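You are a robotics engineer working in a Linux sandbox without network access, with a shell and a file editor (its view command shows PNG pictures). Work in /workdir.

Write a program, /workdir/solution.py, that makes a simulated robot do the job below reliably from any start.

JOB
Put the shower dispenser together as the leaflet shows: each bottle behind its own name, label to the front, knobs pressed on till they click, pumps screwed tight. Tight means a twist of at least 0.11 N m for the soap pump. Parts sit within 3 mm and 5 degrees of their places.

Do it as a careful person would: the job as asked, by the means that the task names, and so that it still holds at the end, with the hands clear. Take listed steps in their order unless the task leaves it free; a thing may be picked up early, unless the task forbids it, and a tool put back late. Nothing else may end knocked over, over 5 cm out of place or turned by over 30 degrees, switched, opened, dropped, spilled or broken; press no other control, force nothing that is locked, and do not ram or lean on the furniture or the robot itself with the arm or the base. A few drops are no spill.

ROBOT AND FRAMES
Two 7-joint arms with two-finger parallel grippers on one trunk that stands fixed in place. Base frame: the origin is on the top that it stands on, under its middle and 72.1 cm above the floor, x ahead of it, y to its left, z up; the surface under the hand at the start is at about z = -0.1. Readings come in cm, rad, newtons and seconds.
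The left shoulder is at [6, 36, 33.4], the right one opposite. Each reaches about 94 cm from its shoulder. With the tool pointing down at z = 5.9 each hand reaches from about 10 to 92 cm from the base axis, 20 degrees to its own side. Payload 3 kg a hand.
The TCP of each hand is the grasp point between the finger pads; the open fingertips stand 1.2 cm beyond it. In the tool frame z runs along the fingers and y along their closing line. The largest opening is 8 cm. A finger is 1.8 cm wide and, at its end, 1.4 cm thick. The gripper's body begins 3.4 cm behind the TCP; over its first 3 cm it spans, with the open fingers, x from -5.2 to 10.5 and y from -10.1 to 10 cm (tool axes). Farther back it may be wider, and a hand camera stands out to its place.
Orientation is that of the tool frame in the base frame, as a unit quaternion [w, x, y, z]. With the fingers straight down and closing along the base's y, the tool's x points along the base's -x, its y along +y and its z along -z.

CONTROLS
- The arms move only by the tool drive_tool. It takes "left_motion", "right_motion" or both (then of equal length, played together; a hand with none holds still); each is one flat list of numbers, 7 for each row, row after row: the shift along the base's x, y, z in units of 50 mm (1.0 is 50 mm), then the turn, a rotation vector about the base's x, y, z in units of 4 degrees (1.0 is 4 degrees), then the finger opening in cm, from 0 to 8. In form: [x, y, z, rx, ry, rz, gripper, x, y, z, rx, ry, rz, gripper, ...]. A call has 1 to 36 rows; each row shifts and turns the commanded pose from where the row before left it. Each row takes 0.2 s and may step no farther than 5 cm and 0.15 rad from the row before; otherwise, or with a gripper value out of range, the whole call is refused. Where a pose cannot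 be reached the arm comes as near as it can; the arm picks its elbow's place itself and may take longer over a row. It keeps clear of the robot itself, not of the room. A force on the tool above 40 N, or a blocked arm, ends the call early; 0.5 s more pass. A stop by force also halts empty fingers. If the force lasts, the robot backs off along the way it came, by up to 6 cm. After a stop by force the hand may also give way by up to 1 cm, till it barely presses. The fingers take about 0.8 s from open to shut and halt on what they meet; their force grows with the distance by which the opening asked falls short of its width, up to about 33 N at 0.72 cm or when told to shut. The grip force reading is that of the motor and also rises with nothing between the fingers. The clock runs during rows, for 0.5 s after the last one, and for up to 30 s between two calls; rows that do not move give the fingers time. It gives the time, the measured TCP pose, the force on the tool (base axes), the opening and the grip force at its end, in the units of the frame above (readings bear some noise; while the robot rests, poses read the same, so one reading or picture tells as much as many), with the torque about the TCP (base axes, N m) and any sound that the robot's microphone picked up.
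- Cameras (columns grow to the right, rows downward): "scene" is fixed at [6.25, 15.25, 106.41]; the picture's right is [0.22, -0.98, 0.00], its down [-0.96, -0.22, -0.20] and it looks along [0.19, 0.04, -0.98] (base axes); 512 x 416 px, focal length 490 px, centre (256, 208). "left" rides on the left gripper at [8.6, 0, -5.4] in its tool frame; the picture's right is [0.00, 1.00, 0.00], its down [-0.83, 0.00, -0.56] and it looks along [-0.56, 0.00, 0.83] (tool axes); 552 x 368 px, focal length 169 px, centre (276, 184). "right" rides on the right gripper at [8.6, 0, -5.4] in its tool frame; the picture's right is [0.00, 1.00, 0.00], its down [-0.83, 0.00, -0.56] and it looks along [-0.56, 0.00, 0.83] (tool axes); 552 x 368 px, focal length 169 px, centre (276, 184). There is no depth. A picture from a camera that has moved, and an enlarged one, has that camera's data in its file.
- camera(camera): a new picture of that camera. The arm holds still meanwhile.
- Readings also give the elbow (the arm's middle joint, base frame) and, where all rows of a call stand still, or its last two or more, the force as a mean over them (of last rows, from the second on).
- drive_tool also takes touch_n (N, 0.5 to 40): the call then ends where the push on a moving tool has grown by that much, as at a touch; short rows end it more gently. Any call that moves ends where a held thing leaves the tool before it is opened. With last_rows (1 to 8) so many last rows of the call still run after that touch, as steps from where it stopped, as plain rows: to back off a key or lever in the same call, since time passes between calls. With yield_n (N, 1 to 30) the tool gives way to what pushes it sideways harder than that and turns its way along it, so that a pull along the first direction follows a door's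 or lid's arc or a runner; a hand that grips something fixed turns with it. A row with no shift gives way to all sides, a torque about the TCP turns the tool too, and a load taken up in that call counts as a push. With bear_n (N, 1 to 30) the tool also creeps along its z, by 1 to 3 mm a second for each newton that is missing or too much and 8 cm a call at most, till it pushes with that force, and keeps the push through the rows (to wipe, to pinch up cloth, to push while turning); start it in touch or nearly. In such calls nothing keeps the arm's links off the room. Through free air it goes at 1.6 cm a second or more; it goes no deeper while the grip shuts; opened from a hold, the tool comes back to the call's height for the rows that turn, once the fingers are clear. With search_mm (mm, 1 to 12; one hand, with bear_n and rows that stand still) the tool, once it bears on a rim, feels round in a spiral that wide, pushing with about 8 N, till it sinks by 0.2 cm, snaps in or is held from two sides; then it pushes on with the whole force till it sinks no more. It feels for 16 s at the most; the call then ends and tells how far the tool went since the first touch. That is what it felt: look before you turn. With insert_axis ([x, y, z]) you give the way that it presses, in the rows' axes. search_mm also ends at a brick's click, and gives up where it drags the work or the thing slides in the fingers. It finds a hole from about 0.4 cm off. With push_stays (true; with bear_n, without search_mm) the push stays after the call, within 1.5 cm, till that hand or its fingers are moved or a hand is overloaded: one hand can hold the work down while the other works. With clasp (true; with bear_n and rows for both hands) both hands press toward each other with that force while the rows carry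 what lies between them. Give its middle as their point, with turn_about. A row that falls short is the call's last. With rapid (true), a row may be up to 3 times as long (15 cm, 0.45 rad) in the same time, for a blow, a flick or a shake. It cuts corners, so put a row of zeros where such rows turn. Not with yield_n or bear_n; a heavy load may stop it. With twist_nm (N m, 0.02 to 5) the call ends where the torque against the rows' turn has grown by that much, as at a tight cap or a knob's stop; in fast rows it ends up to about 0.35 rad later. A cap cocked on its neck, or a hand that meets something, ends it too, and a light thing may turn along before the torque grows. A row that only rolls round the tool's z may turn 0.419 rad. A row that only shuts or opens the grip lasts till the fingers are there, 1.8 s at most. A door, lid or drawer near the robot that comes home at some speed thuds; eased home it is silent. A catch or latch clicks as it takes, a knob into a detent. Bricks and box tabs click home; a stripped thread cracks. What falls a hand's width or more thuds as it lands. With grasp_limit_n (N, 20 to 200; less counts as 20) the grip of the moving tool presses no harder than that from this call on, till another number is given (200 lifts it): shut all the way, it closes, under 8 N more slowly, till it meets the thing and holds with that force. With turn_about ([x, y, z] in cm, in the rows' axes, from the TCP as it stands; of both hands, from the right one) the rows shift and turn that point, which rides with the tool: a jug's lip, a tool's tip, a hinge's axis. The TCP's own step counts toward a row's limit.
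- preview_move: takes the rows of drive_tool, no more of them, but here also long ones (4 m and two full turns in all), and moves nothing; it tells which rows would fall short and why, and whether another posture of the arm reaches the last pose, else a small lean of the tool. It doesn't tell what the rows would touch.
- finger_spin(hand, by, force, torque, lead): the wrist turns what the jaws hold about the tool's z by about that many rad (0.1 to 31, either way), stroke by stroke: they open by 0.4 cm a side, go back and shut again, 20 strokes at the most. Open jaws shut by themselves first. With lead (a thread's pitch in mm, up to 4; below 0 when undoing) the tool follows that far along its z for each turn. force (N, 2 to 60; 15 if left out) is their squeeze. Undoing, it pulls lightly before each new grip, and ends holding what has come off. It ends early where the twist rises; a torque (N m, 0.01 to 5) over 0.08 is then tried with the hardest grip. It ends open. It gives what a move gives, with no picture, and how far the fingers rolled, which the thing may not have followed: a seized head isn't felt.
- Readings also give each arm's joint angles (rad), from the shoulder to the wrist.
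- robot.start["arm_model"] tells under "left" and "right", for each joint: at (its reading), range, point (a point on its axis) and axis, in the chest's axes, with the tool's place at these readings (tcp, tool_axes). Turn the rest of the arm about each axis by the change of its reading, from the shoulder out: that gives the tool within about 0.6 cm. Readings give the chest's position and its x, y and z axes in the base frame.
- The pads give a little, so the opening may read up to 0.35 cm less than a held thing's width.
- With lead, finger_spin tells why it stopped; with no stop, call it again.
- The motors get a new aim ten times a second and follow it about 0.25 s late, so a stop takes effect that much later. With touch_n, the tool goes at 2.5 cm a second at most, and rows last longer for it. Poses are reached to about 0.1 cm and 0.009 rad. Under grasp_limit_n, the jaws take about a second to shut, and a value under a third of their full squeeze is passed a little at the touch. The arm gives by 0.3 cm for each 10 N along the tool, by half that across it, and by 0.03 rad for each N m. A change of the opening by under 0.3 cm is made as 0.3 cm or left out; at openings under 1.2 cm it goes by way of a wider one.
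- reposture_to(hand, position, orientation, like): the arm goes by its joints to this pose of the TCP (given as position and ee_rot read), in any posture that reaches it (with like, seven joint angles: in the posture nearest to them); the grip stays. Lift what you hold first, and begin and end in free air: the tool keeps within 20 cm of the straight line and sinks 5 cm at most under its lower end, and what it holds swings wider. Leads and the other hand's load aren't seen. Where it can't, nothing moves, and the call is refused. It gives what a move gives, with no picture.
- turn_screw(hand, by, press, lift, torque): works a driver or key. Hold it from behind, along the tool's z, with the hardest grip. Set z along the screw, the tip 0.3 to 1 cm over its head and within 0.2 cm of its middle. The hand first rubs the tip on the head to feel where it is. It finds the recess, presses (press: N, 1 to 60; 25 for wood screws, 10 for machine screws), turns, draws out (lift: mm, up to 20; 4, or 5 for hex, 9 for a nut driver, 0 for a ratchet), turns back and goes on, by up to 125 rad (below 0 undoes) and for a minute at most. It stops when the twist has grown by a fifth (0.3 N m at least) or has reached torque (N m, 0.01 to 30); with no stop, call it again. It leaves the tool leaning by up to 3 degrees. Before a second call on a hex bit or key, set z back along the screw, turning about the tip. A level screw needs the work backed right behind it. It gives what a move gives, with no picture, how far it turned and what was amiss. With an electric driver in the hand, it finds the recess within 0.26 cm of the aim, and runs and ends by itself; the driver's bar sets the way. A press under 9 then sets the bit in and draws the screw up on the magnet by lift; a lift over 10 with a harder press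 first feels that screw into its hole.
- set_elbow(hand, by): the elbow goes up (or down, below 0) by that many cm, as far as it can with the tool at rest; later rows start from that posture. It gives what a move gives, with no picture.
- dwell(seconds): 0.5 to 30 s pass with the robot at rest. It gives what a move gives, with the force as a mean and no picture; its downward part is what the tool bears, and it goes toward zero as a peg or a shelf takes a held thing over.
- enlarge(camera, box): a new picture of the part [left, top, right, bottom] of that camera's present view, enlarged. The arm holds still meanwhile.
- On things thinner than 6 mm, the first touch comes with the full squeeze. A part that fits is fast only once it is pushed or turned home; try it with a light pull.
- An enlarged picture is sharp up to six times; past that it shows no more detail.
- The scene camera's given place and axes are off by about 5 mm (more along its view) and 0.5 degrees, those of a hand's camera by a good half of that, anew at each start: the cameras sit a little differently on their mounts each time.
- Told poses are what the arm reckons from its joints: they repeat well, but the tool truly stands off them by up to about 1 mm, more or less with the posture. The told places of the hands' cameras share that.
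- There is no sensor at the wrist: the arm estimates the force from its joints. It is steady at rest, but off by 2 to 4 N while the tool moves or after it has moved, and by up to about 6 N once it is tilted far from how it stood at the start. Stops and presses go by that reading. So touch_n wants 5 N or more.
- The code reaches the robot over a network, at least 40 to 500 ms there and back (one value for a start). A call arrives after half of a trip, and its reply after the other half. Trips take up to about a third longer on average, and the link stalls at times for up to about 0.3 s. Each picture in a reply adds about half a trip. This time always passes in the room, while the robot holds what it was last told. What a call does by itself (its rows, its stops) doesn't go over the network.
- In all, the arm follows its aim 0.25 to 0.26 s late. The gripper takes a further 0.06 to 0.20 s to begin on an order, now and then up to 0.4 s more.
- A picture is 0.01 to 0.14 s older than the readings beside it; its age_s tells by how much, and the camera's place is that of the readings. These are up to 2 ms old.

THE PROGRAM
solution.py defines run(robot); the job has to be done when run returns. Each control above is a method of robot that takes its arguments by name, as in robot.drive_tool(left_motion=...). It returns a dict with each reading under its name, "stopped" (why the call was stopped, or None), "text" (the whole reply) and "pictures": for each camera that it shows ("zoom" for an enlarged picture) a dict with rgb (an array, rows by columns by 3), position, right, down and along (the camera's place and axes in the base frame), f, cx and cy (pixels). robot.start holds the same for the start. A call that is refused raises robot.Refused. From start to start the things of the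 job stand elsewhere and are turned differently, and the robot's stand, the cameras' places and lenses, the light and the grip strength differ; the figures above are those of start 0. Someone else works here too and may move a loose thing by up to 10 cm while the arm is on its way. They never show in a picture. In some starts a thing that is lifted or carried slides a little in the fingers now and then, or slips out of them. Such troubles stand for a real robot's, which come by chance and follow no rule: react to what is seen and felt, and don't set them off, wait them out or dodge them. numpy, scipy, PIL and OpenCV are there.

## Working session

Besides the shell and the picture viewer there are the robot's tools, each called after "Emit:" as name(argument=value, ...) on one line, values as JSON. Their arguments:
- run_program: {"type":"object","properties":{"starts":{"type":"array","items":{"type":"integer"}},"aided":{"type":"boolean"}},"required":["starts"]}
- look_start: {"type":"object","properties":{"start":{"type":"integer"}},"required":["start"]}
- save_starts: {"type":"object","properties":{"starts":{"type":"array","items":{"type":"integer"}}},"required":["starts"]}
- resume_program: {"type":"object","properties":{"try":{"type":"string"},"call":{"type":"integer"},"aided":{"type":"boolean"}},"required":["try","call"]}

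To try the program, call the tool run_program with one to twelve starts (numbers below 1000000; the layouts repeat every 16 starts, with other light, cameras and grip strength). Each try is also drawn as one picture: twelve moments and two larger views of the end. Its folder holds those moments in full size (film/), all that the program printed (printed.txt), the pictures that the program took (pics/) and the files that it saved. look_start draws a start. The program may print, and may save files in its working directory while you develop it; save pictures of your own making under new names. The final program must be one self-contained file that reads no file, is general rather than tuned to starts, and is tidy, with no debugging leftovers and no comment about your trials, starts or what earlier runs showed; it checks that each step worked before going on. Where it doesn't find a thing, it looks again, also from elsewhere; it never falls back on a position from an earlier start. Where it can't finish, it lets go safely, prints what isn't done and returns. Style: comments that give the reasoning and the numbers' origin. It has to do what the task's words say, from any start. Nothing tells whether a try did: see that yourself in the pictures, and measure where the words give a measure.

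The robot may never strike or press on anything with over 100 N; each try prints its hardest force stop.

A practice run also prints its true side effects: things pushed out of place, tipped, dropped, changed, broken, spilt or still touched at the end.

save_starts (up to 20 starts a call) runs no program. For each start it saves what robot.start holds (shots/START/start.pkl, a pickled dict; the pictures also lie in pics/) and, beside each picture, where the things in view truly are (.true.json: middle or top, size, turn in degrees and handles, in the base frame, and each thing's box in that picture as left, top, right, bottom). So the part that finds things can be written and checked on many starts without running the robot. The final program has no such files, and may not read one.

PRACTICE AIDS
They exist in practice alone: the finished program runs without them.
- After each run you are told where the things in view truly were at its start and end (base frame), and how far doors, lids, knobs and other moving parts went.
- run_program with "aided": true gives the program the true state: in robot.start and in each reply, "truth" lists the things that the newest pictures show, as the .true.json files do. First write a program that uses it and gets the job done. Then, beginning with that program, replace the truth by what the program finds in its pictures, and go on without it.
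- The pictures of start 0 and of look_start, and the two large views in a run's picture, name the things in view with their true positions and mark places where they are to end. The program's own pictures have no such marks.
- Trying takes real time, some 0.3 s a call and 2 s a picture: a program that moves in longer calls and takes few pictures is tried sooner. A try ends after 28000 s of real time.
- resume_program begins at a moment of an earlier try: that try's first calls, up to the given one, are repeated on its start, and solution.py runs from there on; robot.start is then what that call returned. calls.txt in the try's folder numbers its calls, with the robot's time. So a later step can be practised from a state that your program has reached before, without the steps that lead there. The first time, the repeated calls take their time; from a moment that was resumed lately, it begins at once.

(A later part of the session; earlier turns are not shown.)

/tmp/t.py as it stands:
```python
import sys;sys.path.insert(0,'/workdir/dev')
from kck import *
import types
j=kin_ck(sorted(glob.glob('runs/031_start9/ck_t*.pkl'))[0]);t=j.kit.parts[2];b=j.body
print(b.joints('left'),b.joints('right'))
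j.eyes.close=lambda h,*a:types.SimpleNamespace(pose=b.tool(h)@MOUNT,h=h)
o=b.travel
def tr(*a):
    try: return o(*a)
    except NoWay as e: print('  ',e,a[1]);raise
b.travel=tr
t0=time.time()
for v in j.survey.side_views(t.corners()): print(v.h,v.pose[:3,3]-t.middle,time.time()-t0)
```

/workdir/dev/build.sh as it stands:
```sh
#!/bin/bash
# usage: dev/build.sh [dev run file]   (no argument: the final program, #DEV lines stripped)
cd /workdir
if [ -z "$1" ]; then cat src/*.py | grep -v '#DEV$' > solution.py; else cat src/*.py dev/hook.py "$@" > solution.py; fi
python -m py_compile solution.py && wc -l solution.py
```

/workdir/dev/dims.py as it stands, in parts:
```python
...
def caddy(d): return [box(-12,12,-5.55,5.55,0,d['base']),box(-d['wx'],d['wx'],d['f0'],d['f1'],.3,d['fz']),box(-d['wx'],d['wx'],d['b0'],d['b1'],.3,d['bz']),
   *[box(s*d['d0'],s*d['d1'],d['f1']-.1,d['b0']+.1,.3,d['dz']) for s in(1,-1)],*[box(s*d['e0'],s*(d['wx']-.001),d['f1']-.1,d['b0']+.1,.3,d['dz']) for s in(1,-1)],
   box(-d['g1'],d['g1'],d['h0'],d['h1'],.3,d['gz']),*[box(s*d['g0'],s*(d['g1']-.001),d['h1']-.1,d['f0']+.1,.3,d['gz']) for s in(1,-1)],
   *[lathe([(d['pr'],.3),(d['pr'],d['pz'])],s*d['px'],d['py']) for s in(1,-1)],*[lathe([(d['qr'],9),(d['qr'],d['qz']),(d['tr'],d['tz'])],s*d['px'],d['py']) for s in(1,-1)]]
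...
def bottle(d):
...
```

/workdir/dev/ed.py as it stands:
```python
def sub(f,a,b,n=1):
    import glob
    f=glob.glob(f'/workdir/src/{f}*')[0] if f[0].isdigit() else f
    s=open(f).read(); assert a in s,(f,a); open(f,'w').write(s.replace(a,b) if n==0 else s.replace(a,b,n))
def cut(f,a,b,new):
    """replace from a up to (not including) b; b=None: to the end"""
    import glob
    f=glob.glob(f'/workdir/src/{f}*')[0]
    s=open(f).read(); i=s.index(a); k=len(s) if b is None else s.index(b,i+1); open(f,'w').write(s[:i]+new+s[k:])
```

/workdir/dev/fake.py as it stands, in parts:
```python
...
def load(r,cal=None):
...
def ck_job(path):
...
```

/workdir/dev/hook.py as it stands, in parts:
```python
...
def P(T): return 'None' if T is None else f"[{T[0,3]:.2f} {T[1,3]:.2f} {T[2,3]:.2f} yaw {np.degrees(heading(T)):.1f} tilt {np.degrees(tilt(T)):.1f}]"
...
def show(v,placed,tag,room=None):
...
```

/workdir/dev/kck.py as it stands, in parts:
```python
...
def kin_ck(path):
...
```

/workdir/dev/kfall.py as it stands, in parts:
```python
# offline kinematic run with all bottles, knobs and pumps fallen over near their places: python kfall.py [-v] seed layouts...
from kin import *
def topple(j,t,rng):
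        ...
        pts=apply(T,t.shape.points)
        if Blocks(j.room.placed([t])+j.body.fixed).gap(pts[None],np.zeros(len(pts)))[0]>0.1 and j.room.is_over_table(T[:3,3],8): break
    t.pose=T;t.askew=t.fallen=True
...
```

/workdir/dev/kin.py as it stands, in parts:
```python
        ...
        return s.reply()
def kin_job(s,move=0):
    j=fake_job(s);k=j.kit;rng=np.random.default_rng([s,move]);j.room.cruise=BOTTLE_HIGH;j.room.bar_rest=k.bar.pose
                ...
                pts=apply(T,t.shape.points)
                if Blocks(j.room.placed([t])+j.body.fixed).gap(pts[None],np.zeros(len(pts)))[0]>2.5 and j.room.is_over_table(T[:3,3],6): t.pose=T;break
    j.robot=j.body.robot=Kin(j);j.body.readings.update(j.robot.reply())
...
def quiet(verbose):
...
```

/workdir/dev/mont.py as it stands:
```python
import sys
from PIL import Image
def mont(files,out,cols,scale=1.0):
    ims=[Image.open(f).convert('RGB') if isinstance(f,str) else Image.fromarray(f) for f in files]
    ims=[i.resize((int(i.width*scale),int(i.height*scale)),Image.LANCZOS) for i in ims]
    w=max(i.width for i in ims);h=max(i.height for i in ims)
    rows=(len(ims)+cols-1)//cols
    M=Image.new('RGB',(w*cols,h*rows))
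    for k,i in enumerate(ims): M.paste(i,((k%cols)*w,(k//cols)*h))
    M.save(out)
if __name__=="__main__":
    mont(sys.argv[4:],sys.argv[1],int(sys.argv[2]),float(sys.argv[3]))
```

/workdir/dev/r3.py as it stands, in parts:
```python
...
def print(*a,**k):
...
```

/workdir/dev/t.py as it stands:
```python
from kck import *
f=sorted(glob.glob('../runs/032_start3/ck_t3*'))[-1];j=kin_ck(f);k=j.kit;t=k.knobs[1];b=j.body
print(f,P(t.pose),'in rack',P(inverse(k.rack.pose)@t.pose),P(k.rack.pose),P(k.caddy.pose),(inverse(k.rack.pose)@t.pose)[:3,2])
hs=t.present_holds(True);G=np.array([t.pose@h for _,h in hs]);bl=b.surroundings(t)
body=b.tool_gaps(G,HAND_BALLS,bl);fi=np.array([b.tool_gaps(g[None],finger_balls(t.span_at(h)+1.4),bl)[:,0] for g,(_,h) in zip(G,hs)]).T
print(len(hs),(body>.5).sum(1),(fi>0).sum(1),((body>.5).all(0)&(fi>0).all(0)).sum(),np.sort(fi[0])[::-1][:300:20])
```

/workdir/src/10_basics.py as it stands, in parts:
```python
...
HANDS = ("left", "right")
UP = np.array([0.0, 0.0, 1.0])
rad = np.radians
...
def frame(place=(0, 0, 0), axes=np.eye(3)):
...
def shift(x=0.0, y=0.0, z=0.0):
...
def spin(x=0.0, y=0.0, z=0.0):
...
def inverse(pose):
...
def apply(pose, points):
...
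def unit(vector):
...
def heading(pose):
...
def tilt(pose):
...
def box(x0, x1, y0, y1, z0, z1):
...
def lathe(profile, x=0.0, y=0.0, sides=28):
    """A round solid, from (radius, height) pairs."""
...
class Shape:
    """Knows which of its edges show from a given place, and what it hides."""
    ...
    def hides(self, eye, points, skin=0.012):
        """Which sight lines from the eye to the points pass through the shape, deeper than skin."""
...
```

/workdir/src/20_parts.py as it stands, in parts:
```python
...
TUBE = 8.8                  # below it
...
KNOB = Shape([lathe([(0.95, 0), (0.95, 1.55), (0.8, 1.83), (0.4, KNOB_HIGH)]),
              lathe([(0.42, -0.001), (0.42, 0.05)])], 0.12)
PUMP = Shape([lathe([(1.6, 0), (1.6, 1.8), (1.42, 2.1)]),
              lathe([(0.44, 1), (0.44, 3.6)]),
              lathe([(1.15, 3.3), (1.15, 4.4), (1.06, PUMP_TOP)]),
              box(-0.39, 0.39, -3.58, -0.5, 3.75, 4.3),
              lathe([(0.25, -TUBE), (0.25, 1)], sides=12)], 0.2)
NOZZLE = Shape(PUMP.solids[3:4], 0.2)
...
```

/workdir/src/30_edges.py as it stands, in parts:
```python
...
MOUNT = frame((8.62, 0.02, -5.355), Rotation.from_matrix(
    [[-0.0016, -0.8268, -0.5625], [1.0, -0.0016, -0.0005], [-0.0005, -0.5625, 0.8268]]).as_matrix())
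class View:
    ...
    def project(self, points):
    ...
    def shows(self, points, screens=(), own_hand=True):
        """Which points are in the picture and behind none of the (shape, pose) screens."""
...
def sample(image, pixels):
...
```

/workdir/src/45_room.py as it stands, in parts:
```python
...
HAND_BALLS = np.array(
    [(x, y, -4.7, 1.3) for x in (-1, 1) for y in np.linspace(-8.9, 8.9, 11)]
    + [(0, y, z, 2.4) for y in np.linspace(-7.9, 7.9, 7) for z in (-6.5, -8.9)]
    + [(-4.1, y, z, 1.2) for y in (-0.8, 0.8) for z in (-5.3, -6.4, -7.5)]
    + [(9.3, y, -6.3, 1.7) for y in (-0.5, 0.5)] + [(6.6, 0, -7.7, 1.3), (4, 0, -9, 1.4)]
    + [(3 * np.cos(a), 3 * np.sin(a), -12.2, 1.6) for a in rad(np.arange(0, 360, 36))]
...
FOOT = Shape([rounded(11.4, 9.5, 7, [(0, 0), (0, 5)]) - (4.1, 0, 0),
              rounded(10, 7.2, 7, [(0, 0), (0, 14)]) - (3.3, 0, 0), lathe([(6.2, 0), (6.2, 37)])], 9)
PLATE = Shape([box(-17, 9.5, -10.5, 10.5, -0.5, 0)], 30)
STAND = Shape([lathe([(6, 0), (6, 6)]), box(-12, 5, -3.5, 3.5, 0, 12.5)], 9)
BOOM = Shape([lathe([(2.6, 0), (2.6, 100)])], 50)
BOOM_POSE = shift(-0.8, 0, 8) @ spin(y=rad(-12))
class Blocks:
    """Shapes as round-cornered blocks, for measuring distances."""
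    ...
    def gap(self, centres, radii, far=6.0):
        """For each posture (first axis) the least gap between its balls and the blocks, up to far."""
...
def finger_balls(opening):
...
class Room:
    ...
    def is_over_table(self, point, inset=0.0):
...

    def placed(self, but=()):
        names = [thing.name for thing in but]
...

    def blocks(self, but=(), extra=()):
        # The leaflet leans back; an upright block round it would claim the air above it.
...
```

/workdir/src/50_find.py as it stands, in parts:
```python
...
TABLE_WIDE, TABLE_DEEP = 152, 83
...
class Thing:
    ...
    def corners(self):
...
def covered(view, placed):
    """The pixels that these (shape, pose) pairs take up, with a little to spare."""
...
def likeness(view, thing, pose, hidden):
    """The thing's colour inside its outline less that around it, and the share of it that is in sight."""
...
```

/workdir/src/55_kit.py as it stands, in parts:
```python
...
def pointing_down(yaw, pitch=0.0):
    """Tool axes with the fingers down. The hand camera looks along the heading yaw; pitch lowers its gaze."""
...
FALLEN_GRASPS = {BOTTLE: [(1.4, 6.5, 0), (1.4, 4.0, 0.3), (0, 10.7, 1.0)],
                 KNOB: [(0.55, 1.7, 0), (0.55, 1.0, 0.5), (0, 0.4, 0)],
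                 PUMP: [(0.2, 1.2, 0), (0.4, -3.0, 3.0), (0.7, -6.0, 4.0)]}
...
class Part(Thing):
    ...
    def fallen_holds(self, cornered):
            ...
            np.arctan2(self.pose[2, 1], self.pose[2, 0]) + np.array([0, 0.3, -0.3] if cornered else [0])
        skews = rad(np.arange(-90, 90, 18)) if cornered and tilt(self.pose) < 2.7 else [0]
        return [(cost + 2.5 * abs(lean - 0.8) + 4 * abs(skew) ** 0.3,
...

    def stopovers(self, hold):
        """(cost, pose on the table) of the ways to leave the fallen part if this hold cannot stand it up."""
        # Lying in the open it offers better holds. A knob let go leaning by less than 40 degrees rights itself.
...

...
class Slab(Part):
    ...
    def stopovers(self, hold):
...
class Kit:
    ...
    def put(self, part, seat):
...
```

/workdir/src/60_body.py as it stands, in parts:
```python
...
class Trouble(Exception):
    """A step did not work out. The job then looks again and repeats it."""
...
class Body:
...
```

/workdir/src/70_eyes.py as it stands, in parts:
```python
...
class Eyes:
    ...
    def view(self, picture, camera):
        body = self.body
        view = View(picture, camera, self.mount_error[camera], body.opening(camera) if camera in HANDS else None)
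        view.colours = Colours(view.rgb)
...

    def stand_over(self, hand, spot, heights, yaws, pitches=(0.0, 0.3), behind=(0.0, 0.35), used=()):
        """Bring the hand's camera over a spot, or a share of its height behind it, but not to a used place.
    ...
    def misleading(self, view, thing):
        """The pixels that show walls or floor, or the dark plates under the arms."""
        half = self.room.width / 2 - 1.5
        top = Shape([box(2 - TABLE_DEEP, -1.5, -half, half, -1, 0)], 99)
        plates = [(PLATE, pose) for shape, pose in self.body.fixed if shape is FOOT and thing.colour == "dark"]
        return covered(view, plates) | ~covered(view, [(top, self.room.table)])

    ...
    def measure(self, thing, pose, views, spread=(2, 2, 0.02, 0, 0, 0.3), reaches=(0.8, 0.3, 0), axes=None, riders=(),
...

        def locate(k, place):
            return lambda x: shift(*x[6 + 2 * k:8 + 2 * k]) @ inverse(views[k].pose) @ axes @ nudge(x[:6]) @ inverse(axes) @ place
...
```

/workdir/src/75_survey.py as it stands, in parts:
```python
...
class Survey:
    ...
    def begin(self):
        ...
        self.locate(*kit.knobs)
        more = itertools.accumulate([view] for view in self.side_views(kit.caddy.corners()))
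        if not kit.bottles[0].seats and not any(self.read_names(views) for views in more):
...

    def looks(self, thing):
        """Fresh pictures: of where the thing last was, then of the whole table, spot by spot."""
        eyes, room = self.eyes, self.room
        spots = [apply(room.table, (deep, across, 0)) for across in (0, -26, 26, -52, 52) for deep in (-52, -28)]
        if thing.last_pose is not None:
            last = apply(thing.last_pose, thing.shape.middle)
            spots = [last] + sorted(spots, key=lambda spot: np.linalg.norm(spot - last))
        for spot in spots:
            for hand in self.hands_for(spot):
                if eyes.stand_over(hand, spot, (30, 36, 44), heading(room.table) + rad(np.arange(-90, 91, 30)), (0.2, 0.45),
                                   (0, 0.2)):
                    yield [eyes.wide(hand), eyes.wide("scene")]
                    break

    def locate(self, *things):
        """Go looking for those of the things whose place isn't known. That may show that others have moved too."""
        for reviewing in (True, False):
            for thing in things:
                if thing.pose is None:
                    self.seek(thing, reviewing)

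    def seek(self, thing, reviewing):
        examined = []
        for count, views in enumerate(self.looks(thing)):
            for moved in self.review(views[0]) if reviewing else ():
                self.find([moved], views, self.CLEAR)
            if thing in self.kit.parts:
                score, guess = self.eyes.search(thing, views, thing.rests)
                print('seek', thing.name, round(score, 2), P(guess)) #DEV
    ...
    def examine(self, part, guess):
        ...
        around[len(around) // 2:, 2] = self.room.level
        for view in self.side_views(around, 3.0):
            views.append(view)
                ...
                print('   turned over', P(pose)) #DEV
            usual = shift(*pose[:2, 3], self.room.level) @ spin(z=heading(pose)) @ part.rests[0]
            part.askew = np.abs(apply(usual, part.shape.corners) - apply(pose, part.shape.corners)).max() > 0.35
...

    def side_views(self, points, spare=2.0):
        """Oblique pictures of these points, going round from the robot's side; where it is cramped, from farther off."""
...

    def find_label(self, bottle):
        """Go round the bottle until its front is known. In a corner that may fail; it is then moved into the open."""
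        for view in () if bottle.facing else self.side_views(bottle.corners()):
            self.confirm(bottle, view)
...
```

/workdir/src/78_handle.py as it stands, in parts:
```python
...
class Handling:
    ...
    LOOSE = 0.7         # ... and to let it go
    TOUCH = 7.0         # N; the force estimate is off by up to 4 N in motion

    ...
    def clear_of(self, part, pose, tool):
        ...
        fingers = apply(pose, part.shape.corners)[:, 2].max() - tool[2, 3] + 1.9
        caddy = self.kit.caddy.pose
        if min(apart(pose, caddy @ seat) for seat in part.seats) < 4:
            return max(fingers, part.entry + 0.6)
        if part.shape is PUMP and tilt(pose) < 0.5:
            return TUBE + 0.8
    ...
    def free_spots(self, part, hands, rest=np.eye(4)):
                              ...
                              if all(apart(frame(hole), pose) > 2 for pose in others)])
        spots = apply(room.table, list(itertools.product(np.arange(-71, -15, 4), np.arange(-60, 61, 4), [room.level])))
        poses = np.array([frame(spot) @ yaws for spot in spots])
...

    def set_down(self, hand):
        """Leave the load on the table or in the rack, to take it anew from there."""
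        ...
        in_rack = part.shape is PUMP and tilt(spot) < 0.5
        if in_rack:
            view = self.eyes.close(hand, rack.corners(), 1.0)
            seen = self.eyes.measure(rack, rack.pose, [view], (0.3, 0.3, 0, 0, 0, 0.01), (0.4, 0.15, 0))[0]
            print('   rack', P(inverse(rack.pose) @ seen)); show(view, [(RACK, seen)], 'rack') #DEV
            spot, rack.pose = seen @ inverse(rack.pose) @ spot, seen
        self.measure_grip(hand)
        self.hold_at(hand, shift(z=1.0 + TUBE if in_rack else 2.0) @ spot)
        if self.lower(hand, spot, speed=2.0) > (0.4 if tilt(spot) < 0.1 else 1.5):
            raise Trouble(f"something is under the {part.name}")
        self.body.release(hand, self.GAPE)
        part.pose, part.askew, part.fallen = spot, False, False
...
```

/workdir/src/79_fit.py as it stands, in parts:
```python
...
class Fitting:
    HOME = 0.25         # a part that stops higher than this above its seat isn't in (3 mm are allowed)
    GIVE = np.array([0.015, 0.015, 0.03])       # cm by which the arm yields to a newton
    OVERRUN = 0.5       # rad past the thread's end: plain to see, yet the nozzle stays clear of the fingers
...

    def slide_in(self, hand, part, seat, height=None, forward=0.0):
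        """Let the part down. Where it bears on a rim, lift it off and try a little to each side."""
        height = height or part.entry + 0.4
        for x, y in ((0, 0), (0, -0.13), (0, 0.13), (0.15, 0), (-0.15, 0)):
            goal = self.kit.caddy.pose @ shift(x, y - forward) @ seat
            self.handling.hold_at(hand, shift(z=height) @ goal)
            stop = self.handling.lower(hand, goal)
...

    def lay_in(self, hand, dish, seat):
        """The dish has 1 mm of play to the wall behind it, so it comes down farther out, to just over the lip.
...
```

```bash
cd /workdir/dev && python - <<'EOF'
from ed import *
sub('75','''            usual = shift(*pose[:2, 3]''','''            pose = shift(z=max(0, self.room.level - apply(pose, part.shape.corners)[:, 2].min())) @ pose
            usual = shift(*pose[:2, 3]''')
cut('70','    def stand_over(','        body = self.body\n        poses, blocks','''    def stand_over(self, hand, spot, heights, yaws, pitches=(0.0, 0.3), behind=(0.0, 0.35), suits=lambda eye: True):
        """Bring the hand's camera over a spot, or a share of its height behind it, to a place that suits.

        False if it can't."""
        poses = []
        for height, yaw, back in itertools.product(heights, yaws, behind):
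            eye = apply(shift(*spot[:2], self.room.level + height) @ spin(z=yaw), (-back * height, 0, 0))
            if suits(eye):
                poses += [frame(eye) @ pointing_down(yaw, pitch) @ frame(-MOUNT[:3, 3]) for pitch in pitches]
''')
sub('45','''    def blocks(self, but=(), extra=()):''','''    def share_in_sight(self, eye, points, thing):
        """The share of these points, on or near a thing, that the other things leave in sight from there."""
        hidden = np.zeros(len(points), bool)
        for shape, pose in self.placed([thing, *thing.bearers]):
            hidden |= shape.hides(apply(inverse(pose), eye), apply(inverse(pose), points))
        return 1 - hidden.mean()

    def blocks(self, but=(), extra=()):''')
cut('75','    def looks(self, thing):','    def locate(','''    def looks(self, thing):
        """Fresh pictures: of where the thing last was, then of the nearest places that none has shown well yet."""
        eyes, room = self.eyes, self.room
        spots = room.spots(2.5, 3.0) + UP
        spots = spots[Blocks(room.placed() + self.body.fixed).gap(spots[:, None], 0.0) > 0.9]
        last = apply(room.table, (-46, 0, 0)) if thing.last_pose is None else apply(thing.last_pose, thing.shape.middle)
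        odds = np.exp(-np.linalg.norm((spots - last)[:, :2], axis=1) / 12)
        nearness = np.exp(-np.sum((spots[:, None, :2] - spots[:, :2]) ** 2, 2) / 50)
        spot, yaws = np.r_[last[:2], room.level + 1], heading(room.table) + rad(np.arange(-120, 121, 30))
        for count in range(14):
            around = spot + box(-0.8, 0.8, -0.8, 0.8, 0, 0.5)

            def suits(eye):
                return count == 0 or room.share_in_sight(eye, around, thing) > 0.7

            for behind, hand in itertools.product(((0, 0.2), (0.4, 0.7)), self.hands_for(spot)):
                if eyes.stand_over(hand, spot, (28, 34, 42), yaws, (0.2, 0.45), behind, suits):
                    view = eyes.wide(hand)
                    yield [view, eyes.wide("scene")]
                    hidden = cv2.dilate(eyes.hidden(view, thing).astype(np.uint8), np.ones((7, 7), np.uint8))
                    shown = view.shows(spots) & (sample(hidden, view.project(spots)) == 0)
                    # From 45 cm a knob is only 7 pixels wide.
                    odds[shown] *= np.interp(np.linalg.norm(spots[shown] - view.pose[:3, 3], axis=1), (35, 60), (0.03, 1))
                    break
            odds *= 1 - np.exp(-np.sum((spots - spot) ** 2, 1) / 50)
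            spot = spots[np.argmax(odds * (nearness @ odds))]

''')
sub('45','''    def placed(self, but=()):''','''    def spots(self, step, inset):
        """A grid of points on the table's top."""
        deep, across = np.arange(inset - TABLE_DEEP, -inset, step), np.arange(inset, self.width - inset, step)
        return apply(self.table, list(itertools.product(deep, across - self.width / 2, [self.level])))

    def placed(self, but=()):''')
sub('78','''apply(room.table, list(itertools.product(np.arange(-71, -15, 4), np.arange(-60, 61, 4), [room.level])))''','room.spots(4.0, 14.0)')
cut('75','    def side_views(','    def find_label(','''    def side_views(self, thing, points, spare=2.0):
        """Oblique pictures of these points, going round from the robot's side; if it is cramped, from farther off."""
        middle, used = (points.min(0) + points.max(0)) / 2, []

        def suits(eye):
            return all(np.linalg.norm(eye - earlier) > 0.4 * eye[2] for earlier in used) \\
                and self.room.share_in_sight(eye, points[::1 + len(points) // 40], thing) > least

        near, far = ((23, 30), (0.45, 0.7)), ((28, 36, 46), (0.1, 0.3, 0.55, 0.9))
        for (heights, behind), least in ((near, 0.7), (far, 0.7), (far, 0.3)):
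            for side in (0, 90, -90, 180, 45, -45):
                yaws = heading(self.room.table) + rad(side + np.array([0, 25, -25]))
                for hand in self.hands_for(middle):
                    if self.eyes.stand_over(hand, middle, heights, yaws, (-0.2, 0.1), behind, suits):
                        self.body.set_opening(hand, 8)
                        view = self.eyes.close(hand, points, spare)
                        used.append(view.pose[:3, 3])
                        yield view
                        break

''')
sub('75','self.side_views(kit.caddy.corners())','self.side_views(kit.caddy, kit.caddy.corners())')
sub('75','self.side_views(around, 3.0)','self.side_views(part, around, 3.0)')
sub('75','self.side_views(bottle.corners())','self.side_views(bottle, bottle.corners())')
sub('70','''        plates = [(PLATE, pose) for shape, pose in self.body.fixed if shape is FOOT and thing.colour == "dark"]
        return covered(view, plates) | ~covered''','''        dark = [(CLAMP, np.eye(4))] + [(PLATE, pose) for shape, pose in self.body.fixed if shape is FOOT]
        return covered(view, dark * (thing.colour == "dark")) | ~covered''')
sub('70','or the dark plates under the arms.','or the dark fittings that hold the robot.')
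sub('45','''BOOM = Shape(''','''CLAMP = Shape([lathe([(8, 0), (8, 14)])], 9)
BOOM = Shape(''')
# probing shared by caddy and rack
sub('78','''    def set_down(self, hand):''','''    def lower_into(self, hand, pose, height, aside):
        """Let the load down into an opening. Where it bears on a rim, lift it off and try a little to each side."""
        for x, y in ((0, 0), (0, -1), (0, 1), (1, 0), (-1, 0)):
            goal = frame(aside * self.kit.caddy.pose[:3, :2] @ (x, y)) @ pose
            self.hold_at(hand, shift(z=height) @ goal)
            stop = self.lower(hand, goal)
            if stop < self.HOME:
                return
            print('   BESIDE') #DEV
            height = stop + 0.4
            self.body.step(hand, 0.4 * UP, speed=2.0)
        raise Trouble(f"the {self.body.load[hand][0].name} did not go down into its place")

    def set_down(self, hand):''')
sub('78','''        self.hold_at(hand, shift(z=1.0 + TUBE if in_rack else 2.0) @ spot)
        if self.lower(hand, spot, speed=2.0) > (0.4 if tilt(spot) < 0.1 else 1.5):
            raise Trouble(f"something is under the {part.name}")
''','''        if in_rack:
            self.lower_into(hand, spot, TUBE + 1.0, 0.5)
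        else:
            self.hold_at(hand, shift(z=2.0) @ spot)
            if self.lower(hand, spot, speed=2.0) > (0.4 if tilt(spot) < 0.1 else 1.5):
                raise Trouble(f"something is under the {part.name}")
''')
sub('78','''    TOUCH = 7.0 ''','''    HOME = 0.25         # a part that stops higher than this above its seat isn't in (3 mm are allowed)
    TOUCH = 7.0 ''')
sub('79','''    HOME = 0.25         # a part that stops higher than this above its seat isn't in (3 mm are allowed)
''','')
cut('79','    def slide_in(','    def lay_in(','''    def slide_in(self, hand, part, seat, height=None, forward=0.0):
        goal = self.kit.caddy.pose @ shift(y=-forward) @ seat
        self.handling.lower_into(hand, goal, height or part.entry + 0.4, 0.14)      # there is 1 mm of play a side
        self.kit.put(part, seat)

''')
EOF
grep -n "HOME\|TABLE_DEEP\b.*=\|is_over_table" ../src/*.py | cut -c1-140; sed -n '/INDUCED first pump/,/take second/p' ../runs/032_start8/log.txt | grep "grip\|lowered\|rack\|width" | cut -c1-120; ls ../runs/032_start8/v*rack* | head -3
cat >> t.py <<'EOF'
t.pose=shift(z=.25)@t.pose
print([(round(p[0],1),p[1]) for p in j.handling.picks(t)][:5])
EOF
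python t.py | tail -1
```

```text
../src/45_room.py:95:    def is_over_table(self, point, inset=0.0):
../src/50_find.py:10:TABLE_WIDE, TABLE_DEEP = 152, 83
../src/78_handle.py:8:    HOME = 0.25         # a part that stops higher than this above its seat isn't in (3 mm are allowed)
../src/78_handle.py:239:            if stop < self.HOME:
   width 3.22
   grip [-0.23  0.05  0.21] [  1.76 -31.4    1.96] 0.66
   rack [-0.05 -0.16 0.00 yaw -0.6 tilt 0.0]
   grip [ 0.06  0.   -0.02] [-0.36  1.47 -0.67] 0.62
   lowered [-0.10 -0.04 8.68 yaw 0.1 tilt 0.2] [-0.3  2.   1.6] True
   rack [-0.03 0.08 0.00 yaw -0.2 tilt 0.0]
   grip [-0.06 -0.    0.  ] [ 0.05 -0.64 -0.32] 0.62
   lowered [-0.07 -0.01 8.69 yaw -0.2 tilt 0.3] [-1.7  2.2  1.4] True
   rack [-0.02 0.01 0.00 yaw 0.0 tilt 0.0]
   grip [ 0.04 -0.02  0.  ] [-0.26  0.95 -0.3 ] 0.62
   lowered [-0.05 0.04 8.68 yaw 0.0 tilt 0.5] [-1.2  1.2  1.1] True
   rack [0.04 -0.08 0.00 yaw 0.2 tilt 0.0]
   grip [0.02 0.   0.01] [-0.32  0.34 -0.68] 0.64
   lowered [0.03 -0.02 8.65 yaw 0.0 tilt 0.2] [-1.   1.9  1.6] True
   rack [-0.04 0.24 0.00 yaw -0.3 tilt 0.0]
   grip [ 0.02  0.01 -0.02] [-0.34  0.26 -0.61] 0.63
   lowered [-0.02 0.05 8.64 yaw 0.0 tilt 0.1] [-1.9  2.9  2.1] True
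   rack [-0.01 -0.15 0.00 yaw 0.1 tilt 0.0]
   grip [-0.02 -0.02 -0.02] [-0.13  0.1  -0.37] 0.62
   lowered [-0.05 0.02 8.68 yaw 0.0 tilt 0.1] [-1.7  1.6  1.5] True
../runs/032_start8/v080_rack.jpg
../runs/032_start8/v082_rack.jpg
../runs/032_start8/v084_rack.jpg
[]
```

```bash
cd /workdir && python dev/mont.py /tmp/m.png 3 0.9 runs/032_start8/v07[6-9]* runs/032_start8/v08[01]*; grep -n "TRUTH.*pump" runs/032_start8/trace.txt | head -14 | cut -c1-80 | tr '\n' ' '
```

```text
10:   TRUTH soap pump [40.9, -37.9, 7.2] -86.0 0 11:   TRUTH soap pump [41.4, -44.9, 7.2] -86.0 0 12:   TRUTH soap pump [41.8, -51.9, 7.2] -86.0 0 584:   TRUTH soap pump [21.5, -38.7, 6.5] -88.0 122 586:   TRUTH soap pump [18.4, -36.3, 1.3] 109.0 90 621:   TRUTH soap pump [27.3, -37.1, 19.1] 147.0 73 628:   TRUTH soap pump [42.1, -37.0, 34.7] 114.0 4 630:   TRUTH soap pump [42.1, -37.0, 23.9] 114.0 4 633:   TRUTH soap pump [42.2, -37.0, 17.2] 114.0 4 645:   TRUTH soap pump [42.5, -37.4, 17.1] 82.0 3 685:   TRUTH soap pump [42.6, -37.9, 17.2] 51.0 3 707:   TRUTH soap pump [71.9, -47.8, 1.4] -135.0 88 709:   TRUTH soap pump [72.2, -47.5, 1.3] -128.0 90 746:   TRUTH soap pump [16.8, -57.6, 3.8] -64.0 90 
```

View /tmp/m.png

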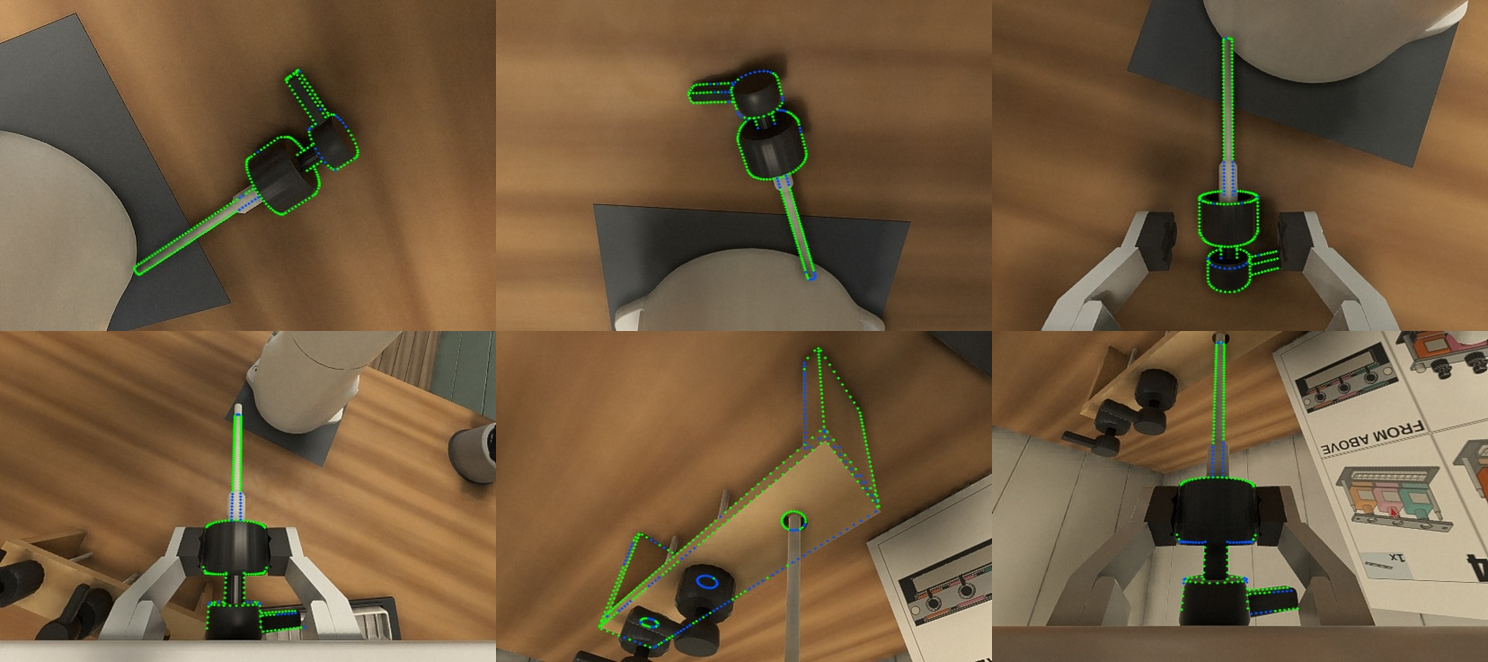

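```bash
cd /workdir/dev && python - <<'EOF'
from ed import *
cut('78','    def lower_into(','            self.hold_at(hand, shift(z=height) @ goal)','''    def lower_into(self, hand, pose, height, asides):
        """Let the load down into an opening. Where it bears on a rim, lift it off and try a little to the side."""
        for aside in [(0, 0, 0), *asides]:
            goal = frame(aside) @ pose
''')
sub('78','''        if in_rack:
            self.lower_into(hand, spot, TUBE + 1.0, 0.5)
        else:
            self.hold_at(hand, shift(z=2.0) @ spot)
            if self.lower(hand, spot, speed=2.0) > (0.4 if tilt(spot) < 0.1 else 1.5):
                raise Trouble(f"something is under the {part.name}")
''','''        if in_rack:
            # The hand's camera hardly tells whether the tube leans toward it, so the tip may be off that way.
            across = unit(np.cross(UP, self.body.tool(hand)[:3, 1]))
            self.lower_into(hand, shift(z=TUBE - 1) @ spot, 2.0, np.outer((0.4, -0.4, 0.8, -0.8), across))
            self.body.creep(hand, shift(z=2.0) @ spot @ inverse(self.body.load[hand][1]))
        else:
            self.hold_at(hand, shift(z=2.0) @ spot)
        if self.lower(hand, spot, speed=2.0) > (0.4 if tilt(spot) < 0.1 and not in_rack else 2.0):
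            raise Trouble(f"something is under the {part.name}")
''')
sub('79','''        goal = self.kit.caddy.pose @ shift(y=-forward) @ seat
        self.handling.lower_into(hand, goal, height or part.entry + 0.4, 0.14)      # there is 1 mm of play a side
''','''        caddy = self.kit.caddy.pose
        asides = [0.14 * side * caddy[:3, axis] for axis in (1, 0) for side in (-1, 1)]     # there is 1 mm of play
        self.handling.lower_into(hand, caddy @ shift(y=-forward) @ seat, height or part.entry + 0.4, asides)
''')
sub('20','''              lathe([(0.25, -TUBE), (0.25, 1)], sides=12)], 0.2)''','''              lathe([(0.25, -TUBE), (0.25, 1)], sides=12),
              lathe([(0.44, -1.9), (0.44, 1)], sides=12)], 0.2)''')
EOF
cat > t2.py <<'EOF'
from fake import *
import lib
f=[f for f in sorted(glob.glob('../runs/032_start8/ex_*.pkl')) if pickle.load(open(f,'rb'))[0]==7][0]
i,guess,rs=pickle.load(open(f,'rb'));j=ck_job(f.replace('ex_','ck_x'));vs=[load(r) for r in rs];lib.print=lambda *a,**k:None
sc,pose=j.eyes.search_freely(j.kit.parts[i],vs,guess);print(f,sc,P(pose))
os.chdir('/tmp/w');os.system('rm -f v*.jpg')
for v in vs: show(v,[(PUMP,pose)],'x')
ims=[]
for v,f in zip(vs,sorted(glob.glob('v*.jpg'))):
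    c=v.project(apply(pose,(0,0,-1.5))).astype(int);im=cv2.imread(f)[c[1]-40:c[1]+40,c[0]-40:c[0]+40];ims.append(cv2.resize(im,None,fx=5,fy=5,interpolation=cv2.INTER_CUBIC))
cv2.imwrite('/tmp/m.png',np.hstack(ims))
EOF
python t2.py
cat > t.py <<'EOF'
from kck import *
f=sorted(glob.glob('../runs/032_start3/ck_t3*'))[-1];j=kin_ck(f);k=j.kit;t=k.knobs[1];b=j.body
m=t.middle;m[2]=j.room.level+1.55
hs=[(y,l,frame(m)@pointing_down(rad(y),l)) for y in range(0,360,6) for l in np.arange(-1.3,1.31,.1)];G=np.array([h[2] for h in hs]);bl=b.surroundings(t)
body=b.tool_gap(G,HAND_BALLS,bl);fi=b.tool_gap(G,finger_balls(4.3),bl)
ok=(body>.5)&(fi>0);print(ok.sum())
for h in HANDS:
    c,q=b.dips(h,G[ok],[2.4]*ok.sum(),np.full(ok.sum(),4.3),bl);print(h,[(hs[i][0],round(hs[i][1],1),round(x,1)) for i,x in zip(np.flatnonzero(ok),c) if np.isfinite(x)][:20])
EOF
python t.py | sed 's/np.float64//g'
```

```text
../runs/032_start8/ex_564.pkl 0.6116042087537391 [20.80 -36.54 1.59 yaw 108.9 tilt 90.0]
19
left []
right [(0, (-0.5), (5.2)), (6, (-0.5), (4.9)), (6, (-0.4), (4.6)), (12, (-0.5), (4.6)), (12, (-0.4), (4.5)), (18, (-0.5), (4.4)), (18, (-0.4), (4.6)), (198, (0.7), (4.8)), (204, (0.6), (4.2)), (204, (0.7), (4.1)), (210, (0.8), (4.0))]
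```

View /tmp/m.png

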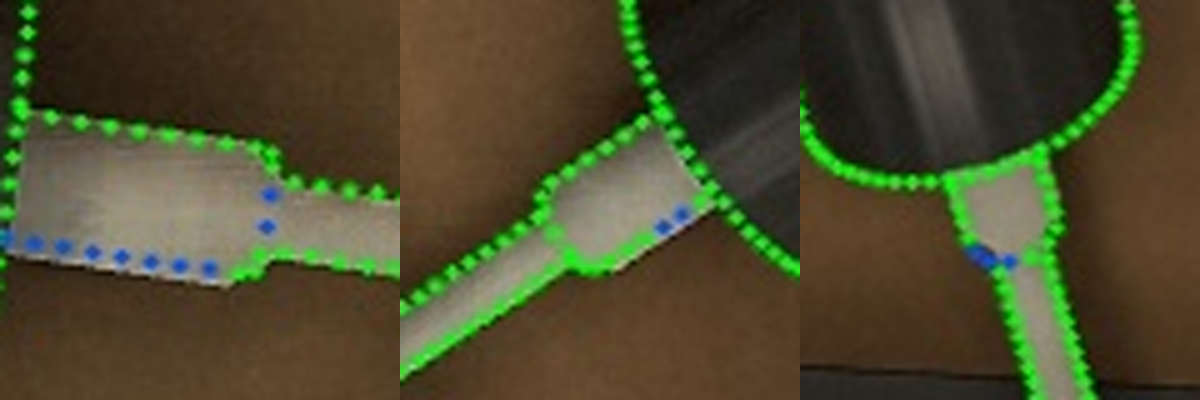

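```bash
cd /workdir/dev && python - <<'EOF'
from ed import *
sub('20','lathe([(0.44, -1.9), (0.44, 1)], sides=12)','lathe([(0.48, -1.8), (0.48, 1)], sides=12)')
cut('55','        skews = rad(','    def stopovers(self, hold):\n        """(cost','''        skews = np.arange(-3, 4) * 0.3 if cornered and tilt(self.pose) < 2.7 and self.shape is not KNOB else [0]
        holds = [(cost + 2.5 * abs(lean - 0.8) + 4 * abs(skew) ** 0.3,
                  spin(z=side) @ shift(x, 0, z) @ spin(x=skew) @ pointing_down(yaw, lean * np.cos(yaw)))
                 for side in sides for x, z, cost in FALLEN_GRASPS[self.shape] for skew in skews
                 for yaw in HALF_TURNS for lean in np.arange(0.05, 3.0, 0.3 if skew else 0.15)]
        if cornered and self.shape is KNOB:     # it is small enough to be pinched any way round
            above = inverse(self.pose) @ frame(self.middle + 0.6 * UP)
            holds += [(5 + abs(lean), above @ pointing_down(yaw, lean))
                      for yaw in rad(np.arange(0, 360, 8)) for lean in np.arange(-1, 1.01, 0.125)]
        return holds

''')
cut('45','    def is_over_table(','    def spots(','')
sub('kin.py','j.room.is_over_table(T[:3,3],6)','over(j,T[:3,3],6)');sub('kfall.py','j.room.is_over_table(T[:3,3],8)','over(j,T[:3,3],8)')
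sub('kin.py','def kin_job(','''def over(j,p,i):
    x,y,_=apply(inverse(j.room.table),p);return i<-x<TABLE_DEEP-i and abs(y)<j.room.width/2-i
def kin_job(''')
EOF
cat > t.py <<'EOF'
from kck import *
f=sorted(glob.glob('../runs/032_start3/ck_t3*'))[-1];j=kin_ck(f);k=j.kit;t=k.knobs[1];b=j.body
t.pose=shift(z=.25)@t.pose;j.ATTEMPTS=1;quiet(True);j.assemble(t)
f=sorted(glob.glob('../runs/032_start2/ck_t28*'))[0];j=kin_ck(f);t=j.kit.knobs[0]
def wide(c):
    p=dict(j.robot.start['pictures'][c])
    if c!='scene': T=j.body.tool(c)@MOUNT;p.update(position=T[:3,3],right=T[:3,0],down=T[:3,1],along=T[:3,2])
    return j.eyes.view(p,c)
j.eyes.wide=wide;t0=time.time();true=shift(48.9,-28.4,j.room.level)@t.rests[1]
for v,_ in j.survey.looks(t): print(v.camera,v.pose[:3,3],round(likeness(v,t,true,j.eyes.hidden(v,t))[1],2),round(time.time()-t0))
EOF
python t.py | cut -c1-150; cd ..; dev/build.sh dev/r0.py
```

```text
RELAY
take second knob right 17.96 [-0.59 0.00 1.10 yaw 62.8 tilt 91.7] [ 0.036  0.308 -0.198  2.739  2.512  0.444 -2.916]
   legs 2 drift [ 0.067  0.002 -0.06   0.003 -0.009  0.009  0.02 ]
   width 2.7999999999999994
   legs 2 drift [ 0.003  0.    -0.002 -0.     0.003  0.    -0.002] [-0.291  0.62  -0.167  2.043  0.101  0.49  -1.285]
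   station [58.65 -63.97 0.70 yaw -153.5 tilt 90.0]
   lowered [0.43 -0.25 0.00 yaw 0.0 tilt 0.0] [-1.3 -0.2  0. ] False
right [ 49.389 -36.671  41.222] 0.24 0
right [ 40.285 -48.546  41.222] 0.09 0
right [ 35.117 -32.57   41.222] 0.0 1
right [ 51.772 -47.508  41.222] 0.23 1
right [ 67.177 -28.328  41.224] 0.08 1
left [ 33.125 -11.941  34.166] 0.0 1
right [ 37.599 -52.772  41.156] 0.11 2
right [45.194 -5.835 41.218] 0.32 2
right [51.501 -2.654 41.222] 0.45 2
left [ 12.859 -11.48   42.167] 0.0 3
right [ 65.608 -13.41   41.222] 0.14 3
right [ 68.745 -43.245  41.224] 0.0 3
right [ 11.311 -44.737  41.153] 0.0 4
right [ 62.286 -70.926  41.222] 0.2 4
2741 solution.py
```

```bash
cd /workdir/dev && python - <<'EOF'
from ed import *
sub('75','''yield [view, eyes.wide("scene")]''','''yield [view, eyes.close(hand, spot[None], 12.0), eyes.wide("scene")]''')
EOF
cd ..; dev/build.sh dev/r0.py
```

```text
2741 solution.py
```

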